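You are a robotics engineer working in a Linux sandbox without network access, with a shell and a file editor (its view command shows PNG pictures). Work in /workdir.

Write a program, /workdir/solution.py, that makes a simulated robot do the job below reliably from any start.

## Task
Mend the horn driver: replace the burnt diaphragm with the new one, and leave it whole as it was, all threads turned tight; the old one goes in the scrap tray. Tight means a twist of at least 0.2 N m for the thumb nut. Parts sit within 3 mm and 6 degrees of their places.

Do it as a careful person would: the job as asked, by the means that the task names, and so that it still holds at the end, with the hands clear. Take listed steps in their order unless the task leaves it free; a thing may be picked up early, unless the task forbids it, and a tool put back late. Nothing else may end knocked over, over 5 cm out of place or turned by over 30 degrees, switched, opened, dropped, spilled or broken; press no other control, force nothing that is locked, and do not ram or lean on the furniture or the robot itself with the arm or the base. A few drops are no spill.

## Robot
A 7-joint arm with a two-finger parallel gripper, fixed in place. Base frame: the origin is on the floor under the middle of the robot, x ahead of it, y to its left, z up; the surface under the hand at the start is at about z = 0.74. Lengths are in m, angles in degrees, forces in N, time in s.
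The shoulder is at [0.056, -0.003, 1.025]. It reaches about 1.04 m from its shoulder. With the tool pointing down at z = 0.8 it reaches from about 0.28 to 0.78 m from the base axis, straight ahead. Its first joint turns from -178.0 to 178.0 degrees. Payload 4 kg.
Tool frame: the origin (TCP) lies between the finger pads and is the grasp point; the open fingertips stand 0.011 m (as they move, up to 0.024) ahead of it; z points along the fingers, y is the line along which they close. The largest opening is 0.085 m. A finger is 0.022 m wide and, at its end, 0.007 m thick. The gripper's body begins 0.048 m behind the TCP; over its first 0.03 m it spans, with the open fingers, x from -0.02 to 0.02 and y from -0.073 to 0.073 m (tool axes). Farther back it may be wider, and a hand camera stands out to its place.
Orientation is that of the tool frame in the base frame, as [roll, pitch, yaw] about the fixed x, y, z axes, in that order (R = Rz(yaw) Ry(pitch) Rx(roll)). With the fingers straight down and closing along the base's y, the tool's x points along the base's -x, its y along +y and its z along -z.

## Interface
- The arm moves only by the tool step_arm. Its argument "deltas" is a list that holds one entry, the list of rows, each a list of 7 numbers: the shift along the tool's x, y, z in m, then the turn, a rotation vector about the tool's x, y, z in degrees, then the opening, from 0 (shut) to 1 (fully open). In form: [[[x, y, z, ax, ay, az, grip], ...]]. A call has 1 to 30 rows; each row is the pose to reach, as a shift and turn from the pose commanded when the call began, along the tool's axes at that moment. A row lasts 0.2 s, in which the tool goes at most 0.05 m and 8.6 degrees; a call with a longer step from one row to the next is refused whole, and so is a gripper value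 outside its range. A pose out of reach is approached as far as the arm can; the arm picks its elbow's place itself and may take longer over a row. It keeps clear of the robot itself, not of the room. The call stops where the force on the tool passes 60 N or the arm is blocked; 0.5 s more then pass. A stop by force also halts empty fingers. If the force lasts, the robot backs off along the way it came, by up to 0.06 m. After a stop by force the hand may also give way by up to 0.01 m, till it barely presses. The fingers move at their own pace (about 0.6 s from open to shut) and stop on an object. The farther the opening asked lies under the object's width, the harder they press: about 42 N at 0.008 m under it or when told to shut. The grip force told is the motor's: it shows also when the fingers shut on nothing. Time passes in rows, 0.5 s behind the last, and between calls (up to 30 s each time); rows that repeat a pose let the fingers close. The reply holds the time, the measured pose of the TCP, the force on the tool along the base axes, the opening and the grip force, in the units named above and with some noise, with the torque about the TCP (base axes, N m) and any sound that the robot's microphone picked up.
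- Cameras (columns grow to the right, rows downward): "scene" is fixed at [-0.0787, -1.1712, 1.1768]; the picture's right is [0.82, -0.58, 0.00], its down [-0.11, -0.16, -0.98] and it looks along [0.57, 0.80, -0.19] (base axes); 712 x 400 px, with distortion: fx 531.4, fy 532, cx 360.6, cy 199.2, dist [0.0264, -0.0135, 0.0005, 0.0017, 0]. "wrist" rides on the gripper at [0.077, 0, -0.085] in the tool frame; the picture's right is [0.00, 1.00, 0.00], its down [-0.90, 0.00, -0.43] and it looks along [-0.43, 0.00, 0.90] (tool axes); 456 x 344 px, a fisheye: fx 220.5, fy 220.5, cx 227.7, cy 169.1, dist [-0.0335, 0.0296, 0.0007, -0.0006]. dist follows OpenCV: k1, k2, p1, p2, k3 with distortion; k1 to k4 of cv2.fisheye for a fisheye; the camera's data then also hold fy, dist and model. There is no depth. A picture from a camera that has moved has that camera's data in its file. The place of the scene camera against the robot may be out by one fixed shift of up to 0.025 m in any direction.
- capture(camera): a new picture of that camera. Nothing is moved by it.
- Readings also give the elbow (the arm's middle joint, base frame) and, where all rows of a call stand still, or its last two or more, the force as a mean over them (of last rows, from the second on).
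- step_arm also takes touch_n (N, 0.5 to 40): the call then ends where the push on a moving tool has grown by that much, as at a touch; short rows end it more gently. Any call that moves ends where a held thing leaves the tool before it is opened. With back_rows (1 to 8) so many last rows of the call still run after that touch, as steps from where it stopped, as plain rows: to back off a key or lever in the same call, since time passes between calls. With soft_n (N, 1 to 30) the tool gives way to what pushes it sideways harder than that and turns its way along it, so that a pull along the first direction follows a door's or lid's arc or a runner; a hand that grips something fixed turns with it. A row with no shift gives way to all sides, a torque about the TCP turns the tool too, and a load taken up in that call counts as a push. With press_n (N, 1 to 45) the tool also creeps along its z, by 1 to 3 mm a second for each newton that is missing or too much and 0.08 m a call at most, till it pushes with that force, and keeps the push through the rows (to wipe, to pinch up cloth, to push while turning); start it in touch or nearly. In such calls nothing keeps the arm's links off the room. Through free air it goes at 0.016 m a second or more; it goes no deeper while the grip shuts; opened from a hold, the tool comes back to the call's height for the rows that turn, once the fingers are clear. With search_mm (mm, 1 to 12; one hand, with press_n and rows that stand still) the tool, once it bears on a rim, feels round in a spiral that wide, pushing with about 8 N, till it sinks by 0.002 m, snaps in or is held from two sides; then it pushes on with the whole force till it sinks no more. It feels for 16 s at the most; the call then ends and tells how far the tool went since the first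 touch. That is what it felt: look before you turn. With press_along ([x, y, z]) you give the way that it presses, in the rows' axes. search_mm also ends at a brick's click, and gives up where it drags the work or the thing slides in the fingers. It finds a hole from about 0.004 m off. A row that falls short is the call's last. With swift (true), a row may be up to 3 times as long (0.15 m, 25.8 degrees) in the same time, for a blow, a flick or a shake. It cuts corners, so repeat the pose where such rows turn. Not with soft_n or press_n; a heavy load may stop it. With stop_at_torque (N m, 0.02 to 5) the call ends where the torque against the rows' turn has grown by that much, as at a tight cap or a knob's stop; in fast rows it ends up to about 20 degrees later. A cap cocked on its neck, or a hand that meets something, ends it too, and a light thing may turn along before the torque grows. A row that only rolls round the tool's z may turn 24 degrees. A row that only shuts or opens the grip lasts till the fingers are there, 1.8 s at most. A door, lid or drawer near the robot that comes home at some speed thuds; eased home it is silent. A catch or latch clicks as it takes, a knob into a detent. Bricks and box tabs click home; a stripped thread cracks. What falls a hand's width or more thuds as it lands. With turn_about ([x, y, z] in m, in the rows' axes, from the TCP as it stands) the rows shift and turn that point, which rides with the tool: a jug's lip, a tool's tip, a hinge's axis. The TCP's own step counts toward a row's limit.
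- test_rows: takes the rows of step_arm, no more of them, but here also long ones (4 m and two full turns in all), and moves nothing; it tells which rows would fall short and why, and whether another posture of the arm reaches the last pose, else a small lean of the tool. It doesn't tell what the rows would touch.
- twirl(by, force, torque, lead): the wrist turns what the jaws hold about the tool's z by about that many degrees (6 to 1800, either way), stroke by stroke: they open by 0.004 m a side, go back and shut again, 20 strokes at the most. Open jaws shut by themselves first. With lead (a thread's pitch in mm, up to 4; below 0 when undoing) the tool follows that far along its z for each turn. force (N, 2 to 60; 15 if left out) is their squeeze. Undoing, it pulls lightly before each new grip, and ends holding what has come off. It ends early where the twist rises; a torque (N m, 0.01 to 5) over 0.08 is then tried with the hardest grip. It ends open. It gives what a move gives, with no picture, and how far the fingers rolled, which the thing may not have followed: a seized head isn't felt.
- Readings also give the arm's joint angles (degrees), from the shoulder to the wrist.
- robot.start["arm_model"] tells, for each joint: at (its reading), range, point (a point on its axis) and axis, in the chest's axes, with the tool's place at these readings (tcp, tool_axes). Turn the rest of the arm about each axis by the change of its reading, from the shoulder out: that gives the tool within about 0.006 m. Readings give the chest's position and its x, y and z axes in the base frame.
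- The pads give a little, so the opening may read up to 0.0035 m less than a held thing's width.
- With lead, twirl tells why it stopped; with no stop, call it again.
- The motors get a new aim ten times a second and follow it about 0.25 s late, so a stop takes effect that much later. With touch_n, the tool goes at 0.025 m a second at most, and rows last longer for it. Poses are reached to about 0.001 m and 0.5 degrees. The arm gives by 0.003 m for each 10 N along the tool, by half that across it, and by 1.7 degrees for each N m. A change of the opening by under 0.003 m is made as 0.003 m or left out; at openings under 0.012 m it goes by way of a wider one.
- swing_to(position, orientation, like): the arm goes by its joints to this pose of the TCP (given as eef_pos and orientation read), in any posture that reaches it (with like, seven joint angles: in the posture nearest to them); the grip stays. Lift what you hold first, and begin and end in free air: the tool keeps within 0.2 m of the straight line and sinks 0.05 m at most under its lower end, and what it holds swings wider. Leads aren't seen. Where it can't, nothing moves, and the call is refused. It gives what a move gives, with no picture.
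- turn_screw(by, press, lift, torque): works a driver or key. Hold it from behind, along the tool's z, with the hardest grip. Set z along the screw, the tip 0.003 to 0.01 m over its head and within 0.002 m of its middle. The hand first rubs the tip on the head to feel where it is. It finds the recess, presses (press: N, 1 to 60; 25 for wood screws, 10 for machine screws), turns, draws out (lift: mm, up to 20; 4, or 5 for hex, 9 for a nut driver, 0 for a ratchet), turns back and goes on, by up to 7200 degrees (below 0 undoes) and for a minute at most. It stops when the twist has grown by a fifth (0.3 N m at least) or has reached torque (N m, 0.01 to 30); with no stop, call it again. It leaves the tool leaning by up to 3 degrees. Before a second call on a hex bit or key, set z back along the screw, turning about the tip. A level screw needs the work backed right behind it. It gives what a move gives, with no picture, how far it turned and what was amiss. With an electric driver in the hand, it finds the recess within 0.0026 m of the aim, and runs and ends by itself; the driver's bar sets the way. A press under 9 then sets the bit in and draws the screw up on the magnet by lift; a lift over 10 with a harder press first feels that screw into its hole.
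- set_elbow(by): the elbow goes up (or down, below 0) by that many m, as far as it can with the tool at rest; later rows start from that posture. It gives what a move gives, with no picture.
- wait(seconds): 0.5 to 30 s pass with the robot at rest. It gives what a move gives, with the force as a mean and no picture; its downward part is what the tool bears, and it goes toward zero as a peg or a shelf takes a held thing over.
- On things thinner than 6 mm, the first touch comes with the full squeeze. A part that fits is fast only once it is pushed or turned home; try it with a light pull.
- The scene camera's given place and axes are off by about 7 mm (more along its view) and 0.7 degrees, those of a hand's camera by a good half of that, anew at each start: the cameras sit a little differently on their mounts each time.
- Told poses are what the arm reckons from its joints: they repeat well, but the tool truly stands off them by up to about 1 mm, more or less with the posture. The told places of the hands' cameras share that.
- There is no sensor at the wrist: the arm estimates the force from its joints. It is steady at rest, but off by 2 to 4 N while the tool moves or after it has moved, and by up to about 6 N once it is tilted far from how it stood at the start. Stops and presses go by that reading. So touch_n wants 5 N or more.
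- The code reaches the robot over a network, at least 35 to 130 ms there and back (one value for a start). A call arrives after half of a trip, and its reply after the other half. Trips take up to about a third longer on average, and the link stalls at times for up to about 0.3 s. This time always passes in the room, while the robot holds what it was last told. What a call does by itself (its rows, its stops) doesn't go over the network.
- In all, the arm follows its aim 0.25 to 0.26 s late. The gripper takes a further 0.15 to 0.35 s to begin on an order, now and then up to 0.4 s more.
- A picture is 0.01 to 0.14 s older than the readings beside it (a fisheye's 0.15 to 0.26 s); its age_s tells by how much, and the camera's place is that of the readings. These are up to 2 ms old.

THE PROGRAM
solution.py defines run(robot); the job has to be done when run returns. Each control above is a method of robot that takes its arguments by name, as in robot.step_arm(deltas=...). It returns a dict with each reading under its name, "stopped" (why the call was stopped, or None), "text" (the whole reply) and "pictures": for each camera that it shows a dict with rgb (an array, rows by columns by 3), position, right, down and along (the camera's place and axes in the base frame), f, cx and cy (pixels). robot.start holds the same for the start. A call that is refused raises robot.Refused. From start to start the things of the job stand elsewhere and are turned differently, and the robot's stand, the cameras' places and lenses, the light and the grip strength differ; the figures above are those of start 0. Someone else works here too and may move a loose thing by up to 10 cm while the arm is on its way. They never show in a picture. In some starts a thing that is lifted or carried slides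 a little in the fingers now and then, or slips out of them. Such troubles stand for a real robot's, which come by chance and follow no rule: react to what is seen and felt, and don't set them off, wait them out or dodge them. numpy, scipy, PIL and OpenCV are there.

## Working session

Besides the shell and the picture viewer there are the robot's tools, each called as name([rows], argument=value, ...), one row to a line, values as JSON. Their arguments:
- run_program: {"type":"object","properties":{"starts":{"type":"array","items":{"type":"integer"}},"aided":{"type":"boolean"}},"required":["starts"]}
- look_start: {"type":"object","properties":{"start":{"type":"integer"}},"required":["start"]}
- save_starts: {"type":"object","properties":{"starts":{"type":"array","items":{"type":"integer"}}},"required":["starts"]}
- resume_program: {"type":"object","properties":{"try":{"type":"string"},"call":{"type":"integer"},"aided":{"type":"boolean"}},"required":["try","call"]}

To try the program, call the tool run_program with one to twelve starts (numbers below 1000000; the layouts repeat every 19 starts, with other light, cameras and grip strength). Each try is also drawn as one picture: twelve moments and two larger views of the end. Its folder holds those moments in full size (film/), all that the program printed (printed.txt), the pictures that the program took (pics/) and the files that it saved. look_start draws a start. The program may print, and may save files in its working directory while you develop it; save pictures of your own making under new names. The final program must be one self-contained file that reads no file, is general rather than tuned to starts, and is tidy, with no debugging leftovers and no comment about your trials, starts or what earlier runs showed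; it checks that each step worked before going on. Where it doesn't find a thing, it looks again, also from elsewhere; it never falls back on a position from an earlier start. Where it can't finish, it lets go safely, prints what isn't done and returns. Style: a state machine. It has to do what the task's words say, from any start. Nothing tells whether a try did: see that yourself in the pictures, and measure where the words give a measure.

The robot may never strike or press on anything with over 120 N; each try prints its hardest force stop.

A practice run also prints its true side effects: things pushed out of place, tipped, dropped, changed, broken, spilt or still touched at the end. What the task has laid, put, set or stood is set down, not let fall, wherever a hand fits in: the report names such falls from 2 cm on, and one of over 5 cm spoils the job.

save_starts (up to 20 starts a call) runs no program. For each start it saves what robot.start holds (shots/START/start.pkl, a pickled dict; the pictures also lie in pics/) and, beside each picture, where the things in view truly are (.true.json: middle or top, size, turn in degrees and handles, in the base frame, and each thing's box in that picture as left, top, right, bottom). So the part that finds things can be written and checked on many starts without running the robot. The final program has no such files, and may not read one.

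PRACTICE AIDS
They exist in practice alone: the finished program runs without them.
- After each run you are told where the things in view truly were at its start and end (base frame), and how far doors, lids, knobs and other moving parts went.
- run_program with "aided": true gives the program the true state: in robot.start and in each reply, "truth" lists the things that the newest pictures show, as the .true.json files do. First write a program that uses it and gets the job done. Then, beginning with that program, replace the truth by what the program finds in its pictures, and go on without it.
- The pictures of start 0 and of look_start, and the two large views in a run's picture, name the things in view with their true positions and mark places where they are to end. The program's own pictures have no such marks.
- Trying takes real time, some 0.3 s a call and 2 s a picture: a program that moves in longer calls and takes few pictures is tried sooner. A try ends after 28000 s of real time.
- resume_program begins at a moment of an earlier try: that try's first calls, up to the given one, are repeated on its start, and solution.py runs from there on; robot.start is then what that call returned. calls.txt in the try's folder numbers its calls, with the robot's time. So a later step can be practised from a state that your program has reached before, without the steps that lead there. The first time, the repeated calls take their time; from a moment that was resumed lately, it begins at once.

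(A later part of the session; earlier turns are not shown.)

```bash
cd /workdir && wc -l src/*.py && cat runs/021_start143/out.txt | cut -c1-220 | tail -80
```

```text
  201 src/a_geometry.py
   82 src/b_parts.py
  210 src/c_vision.py
  143 src/d_chart.py
  139 src/e_arm.py
  410 src/f_bench.py
  192 src/g_find.py
  477 src/h_job.py
 1854 total
SURVEY () call 0 t 0 real 0
    p1 chart_bench 1.00 err [0. 6. 0.] yaw 0.0 mat [585.1 155.9] -89 tray [ 643. -161.] true [([0.585, 0.154, 0.744], -89.0)] cpu 8
CALIBRATE () call 4 t 10 real 29
    p6 calibrate_camera 0.69 err [ 0.8 -0.7  0. ] yaw -0.1 corr [ 4.9 -1.1  1. ] [-0.   0.1  0.1] 
    touch 0.2 lateral [ 0. -0.] at [580.8 255.3 886.5] tw -120 [0. 0.] [35.1, 44.7, 17.7, 70.7, -13.4, 66.5, -110.9]
    p6 calibrate_camera 0.69 err [ 0.8 -0.7  0.2] yaw -0.1 corr [ 4.9 -1.   0.9] [-0.   0.1  0.1] 
SEARCH NEW DIAPHRAGM (LOST) call 18 t 45 real 97
    p10 study 0.56 err [ 0.6 -0.5  0.7] tilt 0.0/0 hint [456. -26.] cpu 12
UNSCREW THUMB NUT (SEAT) call 28 t 65 real 157
    p11 fit_driver 0.66 err [ 0.6 -0.5  0.2] yaw 0.1 
    p11 fit_on_stud 0.75 err [-0.1 -0.6  0.9] tilt 0.0/0 rise 0.7 
    p12 fit_held 0.69 err [ 1.4  0.2 -0.1] tilt 0.0/0 hold [-0.9 -0.1 33.7] open 24.8 
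SET_DOWN THUMB NUT (HAND) call 48 t 166 real 470
    p13 fit_held 0.60 err [ 0.9 -0.1  0. ] tilt 0.0/0 hold [-1.  -0.1 33.7] open 24.8 
    touch -0.1 lateral [ 0.5 -0.2] at [474.9 343.8 781.9] tw 151 [ 0.1 -0.2] [10.4, 63.4, -58.8, 84.8, 57.6, 65.0, 109.9]
    p14 fit_lying 0.77 err [ 0.5 -0.4  0.2] tilt 0.0/0 
UNSCREW THUMB NUT (SEAT) call 55 t 177 real 497
    p15 fit_driver 0.60 err [ 0.8 -0.2  0.2] yaw 0.3 
    p15 fit_on_stud 0.65 err [ 0.5 -0.1  0.2] tilt 0.0/0 rise -0.0 
    p16 fit_held 0.52 err [ 0.9  0.  -0.1] tilt 0.1/0 hold [-0.5  0.2 33.5] open 24.8 
SET_DOWN THUMB NUT (HAND) call 77 t 269 real 793
    p17 fit_held 0.49 err [ 0.8  0.1 -0. ] tilt 0.1/1 hold [-0.8  0.1 33.5] open 24.8 
    touch -0.1 lateral [-0.   0.1] at [511.2 140.  781.7] tw 150 [0.1 0.1] [-19.3, 64.3, -67.8, 98.9, 65.5, 66.1, 98.4]
    p18 fit_lying 0.75 err [ 0.5 -1.   0.2] tilt 0.0/0 
UNSCREW THUMB NUT (SEAT) call 84 t 280 real 819
    p19 fit_driver 0.68 err [ 0.4 -0.   0.2] yaw 0.1 
    p19 fit_on_stud 0.72 err [-0.3  0.6  0.5] tilt 0.0/0 rise 0.3 
    p20 fit_held 0.54 err [ 1.7 -0.3 -0.8] tilt 0.1/0 hold [-0.8  0.  34.4] open 24.8 
SET_DOWN THUMB NUT (HAND) call 105 t 375 real 1096
    p21 fit_held 0.54 err [ 0.5 -1.3 -1. ] tilt 0.2/0 hold [-0.7 -0.2 34.4] open 24.8 
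    touch -0.9 lateral [0.9 0.1] at [583.5 116.4 782.6] tw 148 [0.1 0.2] [-18.1, 65.8, -63.4, 84.7, 61.3, 68.4, 105.5]
    p22 fit_lying 0.78 err [ 0.3 -0.5  0.2] tilt 0.0/0 
LOCATE BACK COVER (SEAT) call 112 t 387 real 1124
    grasp w 54.0 open 68.0 rest 0 at [580.4 256.  867.3] tw 139 [-0. -0.] cpu 0
    p23 fit_driver 0.68 err [ 0.8 -0.9  0.2] yaw 0.6 
    p23 fit_lying 0.66 err [ 0.5 -0.7  0.2] tilt 0.0/0 yaw -0.3 
TAKE BACK COVER (SEAT) call 114 t 390 real 1130
    p24 fit_lying 0.60 err [ 0.8 -0.5  0.2] tilt 0.0/0 yaw 0.1 
    shut to 54.1 force 49.7
    p25 fit_held 0.59 err [-0.3 -0.5  0.1] tilt 0.1/0 yaw -0.2 hold [-0.2 -0.1 28.3] open 54.1 
SET_DOWN BACK COVER (HAND) call 120 t 399 real 1150
    >> 121 step_arm {} stopped in row 6: the held thing left the tool; the commanded pose is now the measured one [2.3, 54.8, -68.9, 82.6, 51.7, 77.4, 91.1]
  SETBACK the back cover has slipped out | at [484.7 300.5 899.6] [164.8  -0.   -0.4] [2.3, 54.8, -68.9, 82.6, 51.7, 77.4, 91.1] stopped in row 6: the held thing left the tool; the commanded pose is now the measured one
SEARCH BACK COVER (LOST) call 121 t 402 real 1155
    p29 study 0.65 err [ 21.  -23.3   2.9] tilt 166.6/167 yaw -60.0 hint [430. 326.] cpu 53
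LOCATE BACK COVER (ASTRAY) call 131 t 420 real 1246
    grasp w 63.8 open 77.8 rest 72 at [439.1 330.9 782.2] tw 153 [-13.9  38.8] cpu 6
    >> 134 step_arm {'out of reach, approached as far as the arm can': 'row 1 (row 1: joint 6 at its end (1 is at the shoulder); short by 0.003 m and 7.0 degrees)'} None [31.3, 72.9, -16.7, 25.0, 3.2, 117.6, 134.3]
  SETBACK the arm does not get to where it has to | at [472.  342.6 866.2] [175.1 -12.   34.7] [31.3, 72.9, -16.7, 25.0, 3.2, 117.6, 134.3] 
LOCATE BACK COVER (ASTRAY) call 134 t 461 real 1282
    grasp w 63.8 open 77.8 rest 72 at [436.8 330.4 784.8] tw 153 [-15.4  44.6] cpu 3
    >> 135 step_arm {'out of reach, approached as far as the arm can': 'row 3 (row 3: joint 6 at its end (1 is at the shoulder); short by 0.004 m and 5.0 degrees)'} None [31.3, 73.0, -14.9, 24.9, 1.0, 117.7, 140.1]
  SETBACK the arm does not get to where it has to | at [472.  342.2 865.4] [180.1 -11.3  35.3] [31.3, 73.0, -14.9, 24.9, 1.0, 117.7, 140.1] 
LOCATE BACK COVER (ASTRAY) call 135 t 465 real 1291
    grasp w 63.8 open 77.8 rest 72 at [436.8 330.4 784.8] tw 153 [-15.4  44.6] cpu 2
    >> 136 step_arm {'out of reach, approached as far as the arm can': 'row 3 (row 3: joint 6 at its end (1 is at the shoulder); short by 0.005 m and 7.0 degrees)'} None [31.3, 72.9, -13.1, 24.8, -0.7, 117.8, 144.8]
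  SETBACK the arm does not get to where it has to | at [472.7 341.5 865.5] [184.2 -11.   35.6] [31.3, 72.9, -13.1, 24.8, -0.7, 117.8, 144.8] 
LOCATE BACK COVER (ASTRAY) call 136 t 469 real 1299
    grasp w 63.8 open 77.8 rest 72 at [436.8 330.4 784.8] tw 153 [-15.4  44.6] cpu 3
    >> 137 step_arm {'out of reach, approached as far as the arm can': 'row 2 (row 2: joint 6 at its end (1 is at the shoulder); short by 0.003 m and 4.0 degrees)'} None [31.5, 72.4, -10.6, 25.4, -3.2, 117.4, 147.2]
  SETBACK the arm does not get to where it has to | at [473.5 341.6 866.9] [185.7 -10.4  35.5] [31.5, 72.4, -10.6, 25.4, -3.2, 117.4, 147.2] 
LOCATE BACK COVER (ASTRAY) call 137 t 473 real 1310
    grasp w 63.8 open 77.8 rest 72 at [436.8 330.4 784.8] tw 153 [-15.4  44.6] cpu 3
    >> 138 step_arm {'out of reach, approached as far as the arm can': 'row 2 (row 2: joint 6 at its end (1 is at the shoulder); short by 0.004 m and 4.0 degrees)'} None [30.6, 72.7, -14.9, 25.4, 0.1, 117.4, 147.5]
  SETBACK the arm does not get to where it has to | at [473.1 341.  867.2] [187.  -10.1  35.9] [30.6, 72.7, -14.9, 25.4, 0.1, 117.4, 147.5] 
LOCATE BACK COVER (ASTRAY) call 138 t 476 real 1318
    grasp w 63.8 open 77.8 rest 72 at [436.8 330.4 784.8] tw 153 [-15.4  44.6] cpu 3
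    >> 139 step_arm {'out of reach, approached as far as the arm can': 'row 2 (row 2: joint 6 at its end (1 is at the shoulder); short by 0.004 m and 3.0 degrees)'} None [30.6, 72.6, -15.1, 25.5, 0.2, 117.3, 148.6]
  SETBACK the arm does not get to where it has to | at [473.2 341.3 867.7] [188.3 -10.2  35.8] [30.6, 72.6, -15.1, 25.5, 0.2, 117.3, 148.6] 
GIVE_UP BACK COVER (ASTRAY) call 139 t 480 real 1326
WITHDRAW BACK COVER (ASTRAY) call 139 t 480 real 1326
    >> 140 step_arm {'out of reach, approached as far as the arm can': 'row 1 (row 1: joint 6 at its end (1 is at the shoulder); short by 0.019 m and 0.0 degrees)'} None [30.5, 71.8, -15.2, 25.7, 0.2, 117.8, 148.4]
END 140 481.0 1327 left 13 the arm does not get to where it has to
```

```bash
cd /workdir && cat src/h_job.py
```

```text
# ---------------------------------------------------------------- the job

LOOKOUTS = [tool_pose((0.50, 0.03, 1.12), 0, (0, -30)), tool_pose((0.40, 0.03, 1.10), 0, (0, -10)),
            tool_pose((0.47, -0.27, 1.06), -20, (0, -20)), tool_pose((0.47, 0.30, 1.06), 20, (0, -20))]
NUT_SHUT, NUT_OPEN = 16 * MM, 34 * MM
STROKES = int(np.ceil(360 * THREAD_LENGTH / PITCH / (2 * YAW_RANGE)))
TIGHT = 0.3
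PATIENCE = 24


class State(Enum):
    SURVEY = auto()
    CALIBRATE = auto()
    CHOOSE = auto()
    SEARCH = auto()
    UNSCREW = auto()
    LOCATE = auto()
    TAKE = auto()
    SET_DOWN = auto()
    SCRAP = auto()
    FIT = auto()
    SCREW = auto()
    INSPECT = auto()
    GIVE_UP = auto()
    WITHDRAW = auto()
    DONE = auto()


class Job:
    """The state machine. Each state is the method of its name, and returns the next state. It
    gives up when its patience, which each step forward renews, has run out."""

    def __init__(self, robot):
        self.robot, self.arm = robot, Arm(robot)
        self.bench = self.part = self.goal = self.grasp = self.target = None
        self.surveys = []
        self.fewest_steps, self.patience, self.trouble = np.inf, PATIENCE, ''

    def run(self):
        state = State.SURVEY
        while state is not State.DONE:
            try:
                state = getattr(self, state.name.lower())()
            except (Setback, self.robot.Refused) as setback:
                state = self.recover(state, setback)

    def recover(self, state, setback):
        self.trouble = str(setback)
        if state in (State.GIVE_UP, State.WITHDRAW):
            return State.DONE
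        if state in (State.SURVEY, State.CALIBRATE):
            self.patience -= PATIENCE // 6
            return State.SURVEY if self.patience > 0 else State.GIVE_UP
        return State.CHOOSE

    # ---- states

    def survey(self):
        """Finds the driver, the tray and the free room, from two lookouts and from one more each time."""
        self.rise()
        for _ in range(1 if self.surveys else 2):
            self.arm.swing(LOOKOUTS[len(self.surveys) % len(LOOKOUTS)])
            self.surveys.append(self.arm.look())
        self.bench = chart_bench(self.surveys[-len(LOOKOUTS):])
        if self.bench is None:
            raise Setback('the driver or the scrap tray is not to be found')
        return State.CALIBRATE

    def calibrate(self):
        """Learns how the camera sits from views all round the driver, and its height from a touch."""
        arm, bench = self.arm, self.bench
        views = []
        for height, twist in ((0.16, 0), (0.125, 120), (0.125, 40), (0.125, -40), (0.125, -120)):
            self.travel(arm.upright(bench.driver[:3, 3] + UP * height, twist))
            views.append(arm.look())
        self.learn_camera(views)
        arm.set_grip(0)
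        touch = arm.upright(bench.driver[:3, 3] + UP * (CAP_HEIGHT + fingertip(0)), -120)
        self.travel(nudged(touch, UP * 0.02))
        high = self.touch_down(touch, 0.015)
        arm.move(nudged(arm.aim, UP * 0.02))
        bench.move_driver(nudged(bench.driver, UP * high))
        self.learn_camera(views)
        return State.CHOOSE

    def choose(self):
        """Picks what the next step needs. A lost part is found first, with an empty hand."""
        steps = self.bench.steps()
        if len(steps) < self.fewest_steps:
            self.fewest_steps, self.patience, self.trouble, self.arm.shunned = len(steps), PATIENCE, '', []
        self.patience -= 1
        if self.patience < 0:
            return State.GIVE_UP
        if not steps:
            return State.INSPECT
        part, self.goal = steps[0]
        lost = [other for other in self.bench.parts if other.place is Place.LOST]
        if self.holding:
            if lost or part is not self.part or self.goal is Place.BENCH:
                return State.SET_DOWN
            return State.FIT if self.goal is Place.SEAT else State.SCRAP
        self.part = lost[0] if lost else part
        if lost:
            return State.SEARCH
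        if part.kind is NUT and part.place in (Place.SEAT, Place.LOOSE):
            return State.SCREW if self.goal is Place.SEAT else State.UNSCREW
        return State.LOCATE

    def search(self):
        """Looks for a part till it is sure of it, or has looked everywhere."""
        part = self.part
        self.rise()
        self.arm.set_grip(FULL_OPENING)
        best = Fit(0, part.pose)
        for fit in self.sightings():
            best = best_of([best, fit])
            if best.support > SURE:
                break
        if best.support < FOUND:
            self.patience -= PATIENCE // 2
            raise Setback(f'the {part.kind.name} is not to be found')
        part.pose = best.pose
        part.place = self.bench.place_of(part)
        return State.CHOOSE

    def unscrew(self):
        """Turns a nut off its stud, and tries with a light pull whether it is free."""
        arm, nut = self.arm, self.part
        rise = self.reach_nut(-YAW_RANGE)
        strokes = STROKES if rise < THREAD_LENGTH / 2 else 2
        nut.place = Place.LOOSE
        for stroke in range(strokes):
            if stroke:
                arm.stroke(NUT_OPEN, -YAW_RANGE)
            arm.stroke(NUT_SHUT, YAW_RANGE, PITCH)
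        self.grasp.hold = inverse(arm.tool) @ self.bench.driver @ nut.seat @ pose(UP * THREAD_LENGTH)
        if arm.feel(nudged(arm.aim, UP * 6 * MM), force=6) or not arm.gripping:
            arm.set_grip(self.grasp.opening)
            raise Setback('a thumb nut does not come off')
        self.lift()
        return State.CHOOSE

    def locate(self):
        """Chooses a grasp, and looks from just over it till the part is seen where it was thought to be."""
        arm, bench, part = self.arm, self.bench, self.part
        before = part.middle
        self.grasp, self.target = self.choose_grasp()
        self.travel(arm.within_reach(backed(self.target, HOVER)), self.grasp.opening)
        self.confirm(arm.look())
        if np.linalg.norm(part.middle - before) > 3 * MM:
            return State.CHOOSE
        self.target = part.pose @ inverse(self.grasp.hold)
        return State.TAKE

    def take(self):
        """Lowers the open fingers round the part, shuts them if it is still there, and lifts it."""
        arm, part, grasp = self.arm, self.part, self.grasp
        arm.move(arm.within_reach(backed(self.target, 0.035)))
        if arm.feel(self.target, 3 * MM, 7) or not arm.is_at(self.target):
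            self.back_off(f'the fingers do not get round the {part.kind.name}')
        view = arm.look()
        fit = fit_lying(view, self.bench, part) if self.bench.hidden(part, view.eye) < 0.7 else Fit(1, part.pose)
        if fit.support < CONFIRMED - 0.1 or apart(fit.pose[:3, 3], part.pose[:3, 3]) > 2.5 * MM:
            self.back_off(f'the {part.kind.name} has moved')
        arm.set_grip(grasp.width - (SOFT_SQUEEZE if part.kind.soft else SQUEEZE))
        if not arm.gripping or not (part.kind.soft or abs(arm.opening - grasp.width) < 4 * MM):
            arm.set_grip(grasp.opening)
            self.back_off(f'the fingers do not hold the {part.kind.name}')
        grasp.hold = inverse(arm.tool) @ fit.pose
        grasp.hold[1, 3] -= placed(grasp.hold, part.kind.middle)[1]
        self.lift()
        return State.CHOOSE

    def set_down(self):
        """Sets the held part down on a free place, upright or at least nearer to that."""
        self.lay(plan_set_down(self.arm, self.bench, self.part, self.grasp))
        return State.CHOOSE

    def scrap(self):
        """Looks where the tray stands now, and lays the burnt diaphragm in it."""
        arm, bench, part = self.arm, self.bench, self.part
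        before = bench.tray
        for lookout in (arm.upright(before[:3, 3] + UP * 0.125), *LOOKOUTS):
            self.travel(lookout)
            tray = spot_tray(arm.look(), bench.level, bench.grey)
            if tray is not None:
                bench.tray = tray
                break
        else:
            self.patience -= PATIENCE // 2
            raise Setback('the scrap tray is not to be found')
        if apart(before[:3, 3], tray[:3, 3]) > 0.02:
            return State.CHOOSE
        frame = plan_scrap(arm, bench, self.grasp)
        if frame is None:
            return State.SET_DOWN
        self.lay(frame)
        if part.place is not Place.LOST and bench.lies_in_tray(part):
            part.place = Place.TRAY
        return State.CHOOSE

    def fit(self):
        """Lines the held part up over its seat by sight, and lowers it in by touch."""
        arm, bench, part, grasp = self.arm, self.bench, self.part, self.grasp
        spin = plan_fit(arm, bench, part, grasp)
        if spin is None or not grasp.sure:
            return State.SET_DOWN
        rest = THREAD_LENGTH if part.kind is NUT else 0
        over = part.kind.lead_in * MM + 5 * MM

        def seated(rise):
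            return arm.within_reach(bench.driver @ part.seat @ pose(UP * (rest + rise), UP * spin) @ inverse(grasp.hold))

        self.travel(seated(over))
        for _ in range(3):
            view = arm.look()
            self.track_held(view)
            if not grasp.sure:
                return State.SET_DOWN
            self.track_driver(view)
            error = apart(seated(over)[:3, 3], arm.tool[:3, 3])
            arm.move(seated(over))
            if error < 1.5 * MM:
                break
        self.target = seated(0)
        high = self.touch_down(self.target)
        if high > 2.5 * MM:
            arm.feel_for_hole()
            high = arm.tool[2, 3] - self.target[2, 3]
        if abs(high) > 2.5 * MM:
            arm.move(seated(over), step=0.005)
            arm.shunned.append(self.target)
            grasp.sure = False
            if part.kind is not NEW and self.patience < PATIENCE // 2:
                bench.beneath(part).place = Place.LOST
            raise Setback(f'the {part.kind.name} does not go into its seat')
        self.release(bench.driver @ part.seat @ pose(UP * rest, UP * spin))
        return State.CHOOSE

    def screw(self):
        """Turns a nut down its stud till the twist is there, and looks whether it is home."""
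        arm, nut = self.arm, self.part
        if self.reach_nut(YAW_RANGE) > THREAD_LENGTH / 2:
            arm.set_grip(NUT_SHUT)
            arm.send([[0, 0, MM, 0, 0, 0]], trust=0)
            for stroke in range(1, STROKES + 1):
                arm.stroke(NUT_SHUT, -YAW_RANGE, PITCH)
                arm.stroke(NUT_OPEN, YAW_RANGE if stroke < STROKES else 0)
        else:
            arm.stroke(NUT_OPEN, 0)
        tight = any(arm.twirl_tight(TIGHT) for _ in range(4))
        arm.set_grip(self.grasp.opening)
        arm.move(arm.within_reach(backed(arm.aim, 0.03)))
        self.confirm(arm.look())
        if nut.place is not Place.LOOSE:
            raise Setback('a thumb nut is not on its stud')
        if not tight or self.bench.off_seat(nut)[2, 3] > 2.5 * MM:
            self.trouble = 'a thumb nut does not get home and tight'
            return State.UNSCREW
        nut.place = Place.SEAT
        return State.CHOOSE

    def inspect(self):
        """Takes a last look at the whole driver."""
        twist = wrap(70 * len(self.arm.shunned), 300)
        self.travel(self.arm.upright(self.bench.driver[:3, 3] + UP * 0.14, twist), FULL_OPENING)
        self.track_driver(self.arm.look())
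        print('The driver is mended.')
        return State.WITHDRAW

    def give_up(self):
        """Sets down what the hand holds, and tells what is left to do."""
        if self.holding:
            try:
                self.set_down()
            except (Setback, self.robot.Refused):
                if self.holding:
                    self.arm.feel(nudged(self.arm.aim, -UP * 0.25), 3 * MM, 7)
                    self.arm.set_grip(self.grasp.opening)
        print(f'The driver is not mended: {self.trouble or "a step does not get done"}.')
        for part, goal in self.bench.steps() if self.bench else []:
            print(f'Not done: the {part.kind.name} {goal.value}.')
        return State.WITHDRAW

    def withdraw(self):
        self.rise()
        return State.DONE

    # ---- moves

    @property
    def holding(self):
        return self.part is not None and self.part.place is Place.HAND

    def rise(self):
        """Takes the hand straight up, clear of everything."""
        lack = TABLE_HEIGHT + 0.22 - self.arm.aim[2, 3]
        if lack > 0:
            self.arm.move(*(self.arm.within_reach(nudged(self.arm.aim, UP * lack * share)) for share in (0.3, 0.6, 1)))

    def travel(self, goal, opening=None):
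        """Goes over everything to a pose, with what the hand holds or to this opening."""
        arm = self.arm
        load = placed(self.grasp.hold, self.part.kind.skin) if self.holding else np.empty((0, 3))
        arm.grip = opening or arm.grip
        arm.move(*route(arm, self.bench, goal, load))
        self.check_hold()
        if not arm.is_at(goal):
            if 'left the tool' not in arm.stopped:
                arm.shunned.append(goal)
                self.patience -= PATIENCE // 8
            raise Setback('the arm does not get to where it has to')

    def back_off(self, reason):
        self.arm.shunned.append(self.target)
        self.arm.move(self.arm.within_reach(backed(self.arm.aim, 0.04)))
        raise Setback(reason)

    def touch_down(self, target, beyond=5 * MM):
        """Lowers the tool till it meets something, and tells how far over the target that was."""
        for _ in range(2):
            self.arm.feel(nudged(target, -UP * beyond))
            self.check_hold()
            high = self.arm.tool[2, 3] - target[2, 3]
            if high < 2.5 * MM:
                break
        return high

    def lift(self):
        """Lifts the gripped part clear of what guides it, and looks how it sits in the fingers."""
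        arm, part = self.arm, self.part
        part.place = Place.HAND
        if arm.feel(arm.within_reach(nudged(arm.aim, UP * part.kind.lead_in * MM)), 3 * MM, 12):
            arm.feel(nudged(arm.aim, -UP * 0.02), force=12)
            self.let_go()
            raise Setback(f'the {part.kind.name} is caught')
        self.check_hold()
        self.track_held(arm.look())

    def lay(self, frame):
        """Lowers the held part on to the floor of this frame, and lets it go. Unless it is let go level
        and from above, it is searched for afterwards."""
        part, grasp = self.part, self.grasp
        self.target = frame @ resting(part.kind, grasp)
        self.travel(self.arm.within_reach(nudged(self.target, UP * 0.035)))
        self.track_held(self.arm.look())
        self.target = frame @ resting(part.kind, grasp)
        self.arm.move(nudged(self.target, UP * 0.022))
        if self.touch_down(self.target, 0.012) > 0.012:
            self.back_off(f'the {part.kind.name} meets something on its way down')
        if abs(wrap(grasp.rest, 180)) < 4 and tilt_of(self.arm.tool) > 165:
            level = levelled(part.kind, self.arm.tool @ grasp.hold)
            self.release(set_on(part.kind, level, self.bench.floor(level[:3, 3])))
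        else:
            self.let_go()

    def let_go(self):
        """Opens the fingers and draws them back. Where the part comes to rest is not known yet."""
        self.part.pose, self.part.place = self.arm.tool @ self.grasp.hold, Place.LOST
        self.arm.set_grip(self.grasp.opening)
        self.arm.move(*(self.arm.within_reach(backed(self.arm.aim, back)) for back in (0.02, HOVER)), step=0.02)

    def release(self, expected):
        self.let_go()
        self.part.pose = expected
        self.confirm(self.arm.look())

    def reach_nut(self, twist):
        """Sets the open fingers round a nut on its stud, and tells how far over its seat it is."""
        arm, bench, nut = self.arm, self.bench, self.part
        self.grasp = usual_grasp(NUT)

        def over(height):
            place = placed(bench.driver @ nut.seat, UP * (bench.off_seat(nut)[2, 3] + self.grasp.hold[2, 3] + height))
            return tool_pose(place, arm.azimuth(place) + twist)

        self.travel(arm.within_reach(over(0.025)), self.grasp.opening)
        self.confirm(arm.look())
        if nut.place not in (Place.SEAT, Place.LOOSE):
            raise Setback('a thumb nut is not on its stud')
        self.target = over(0)
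        arm.move(arm.within_reach(over(0.02)))
        if arm.feel(self.target, 3 * MM, 7) or not arm.is_at(self.target):
            self.back_off('the fingers do not get round a thumb nut')
        return bench.off_seat(nut)[2, 3]

    def choose_grasp(self):
        arm, bench, part = self.arm, self.bench, self.part

        def suits(grasp):
            return self.goal is not Place.SEAT or plan_fit(arm, bench, part, grasp) is not None

        plan = (plan_grasp(arm, bench, part, spun(bench, part, [usual_grasp(part.kind)]), suits)
                or plan_grasp(arm, bench, part, [*spun(bench, part, other_grasps(part.kind)), *pinches(part)], suits))
        if plan is None:
            part.place = Place.TRAY if part.kind is BURNT and bench.lies_in_tray(part) else Place.LOST
            self.patience -= PATIENCE // 4
            raise Setback(f'there is no room to take the {part.kind.name}')
        return plan

    # ---- looks

    def sightings(self):
        """Close studies of all that looks like the part, from over its last place and from the lookouts."""
        last = self.part.middle * (1, 1, 0)
        studied = []
        for lookout in (self.vantage(last, 0.22, 0), self.vantage(last, 0.22, 100), *LOOKOUTS):
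            self.travel(lookout)
            found = hints(self.arm.look(), self.bench, self.part)
            fresh = (hint for hint in (*found[:1], last, *found[1:]) if all(apart(hint, old) > 0.03 for old in studied))
            for hint in itertools.islice(fresh, 2):
                studied.append(hint)
                yield Study(self.look_round(hint), self.bench, self.part, hint).best()

    def look_round(self, hint):
        """Three close views of a place, other ones each time."""
        height = 0.17 if apart(hint, self.bench.driver[:3, 3]) < 0.14 else 0.11
        twists = np.array([-100, 0, 100]) * (1 if self.arm.twist(self.arm.aim) < 0 else -1) + wrap(37 * self.patience, 80)
        views = []
        for twist in twists:
            self.travel(self.vantage(hint, height, twist))
            views.append(self.arm.look())
        return views

    def vantage(self, place, height, twist):
        return self.arm.upright(self.bench.over_mat(place) + UP * (self.bench.level + height), twist)

    def learn_camera(self, views):
        fit, correction = calibrate_camera(views, self.bench.members(), self.bench.driver)
        if fit.support < SURE:
            raise Setback('the driver does not look as expected')
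        self.arm.correction = correction
        self.bench.move_driver(fit.pose)

    def track_driver(self, view):
        held = [(self.part.kind.shape, view.tool @ self.grasp.hold)] if self.holding else []
        loose = [(part.kind.shape, part.pose) for part in self.bench.parts
                 if part.place in (Place.LOOSE, Place.ASTRAY) or (part is self.part and part.place is Place.LOST)]
        fit = fit_driver(view, self.bench, others=held + loose)
        if fit.support < CONFIRMED:
            self.arm.shunned.append(view.tool)
            raise Setback('the driver does not look as expected')
        self.bench.move_driver(fit.pose)

    def track_held(self, view):
        """Learns how the part sits in the fingers. If it has slid, the grasp is not sure any more."""
        part, grasp = self.part, self.grasp
        part.pose = view.tool @ grasp.hold
        fit = fit_held(view, self.bench, part, grasp, self.arm.opening)
        if fit.support > CONFIRMED - 0.05:
            grasp.hold = inverse(view.tool) @ fit.pose
        grasp.sure &= fit.support > CONFIRMED - 0.05 and np.linalg.norm((fit.pose - part.pose)[:3, 3]) < 3 * MM

    def check_hold(self):
        if self.holding and not self.arm.gripping:
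            self.part.pose, self.part.place = self.arm.tool @ self.grasp.hold, Place.LOST
            raise Setback(f'the {self.part.kind.name} has slipped out')

    def confirm(self, view):
        """Fits the part near its last pose, and takes it as lost if it is not there."""
        bench, part = self.bench, self.part
        at_seat = np.hypot(*bench.off_seat(part)[:2, 3]) < 4 * MM and tilt_of(part.pose) < 5
        if at_seat:
            self.track_driver(view)
        fit = (fit_on_stud if at_seat and part.kind is NUT else fit_lying)(view, bench, part)
        if fit.support < CONFIRMED:
            part.place = Place.LOST
            self.arm.shunned.append(view.tool)
            raise Setback(f'the {part.kind.name} is not where it was')
        part.pose = fit.pose
        part.place = bench.place_of(part)


def run(robot):
    Job(robot).run()
```

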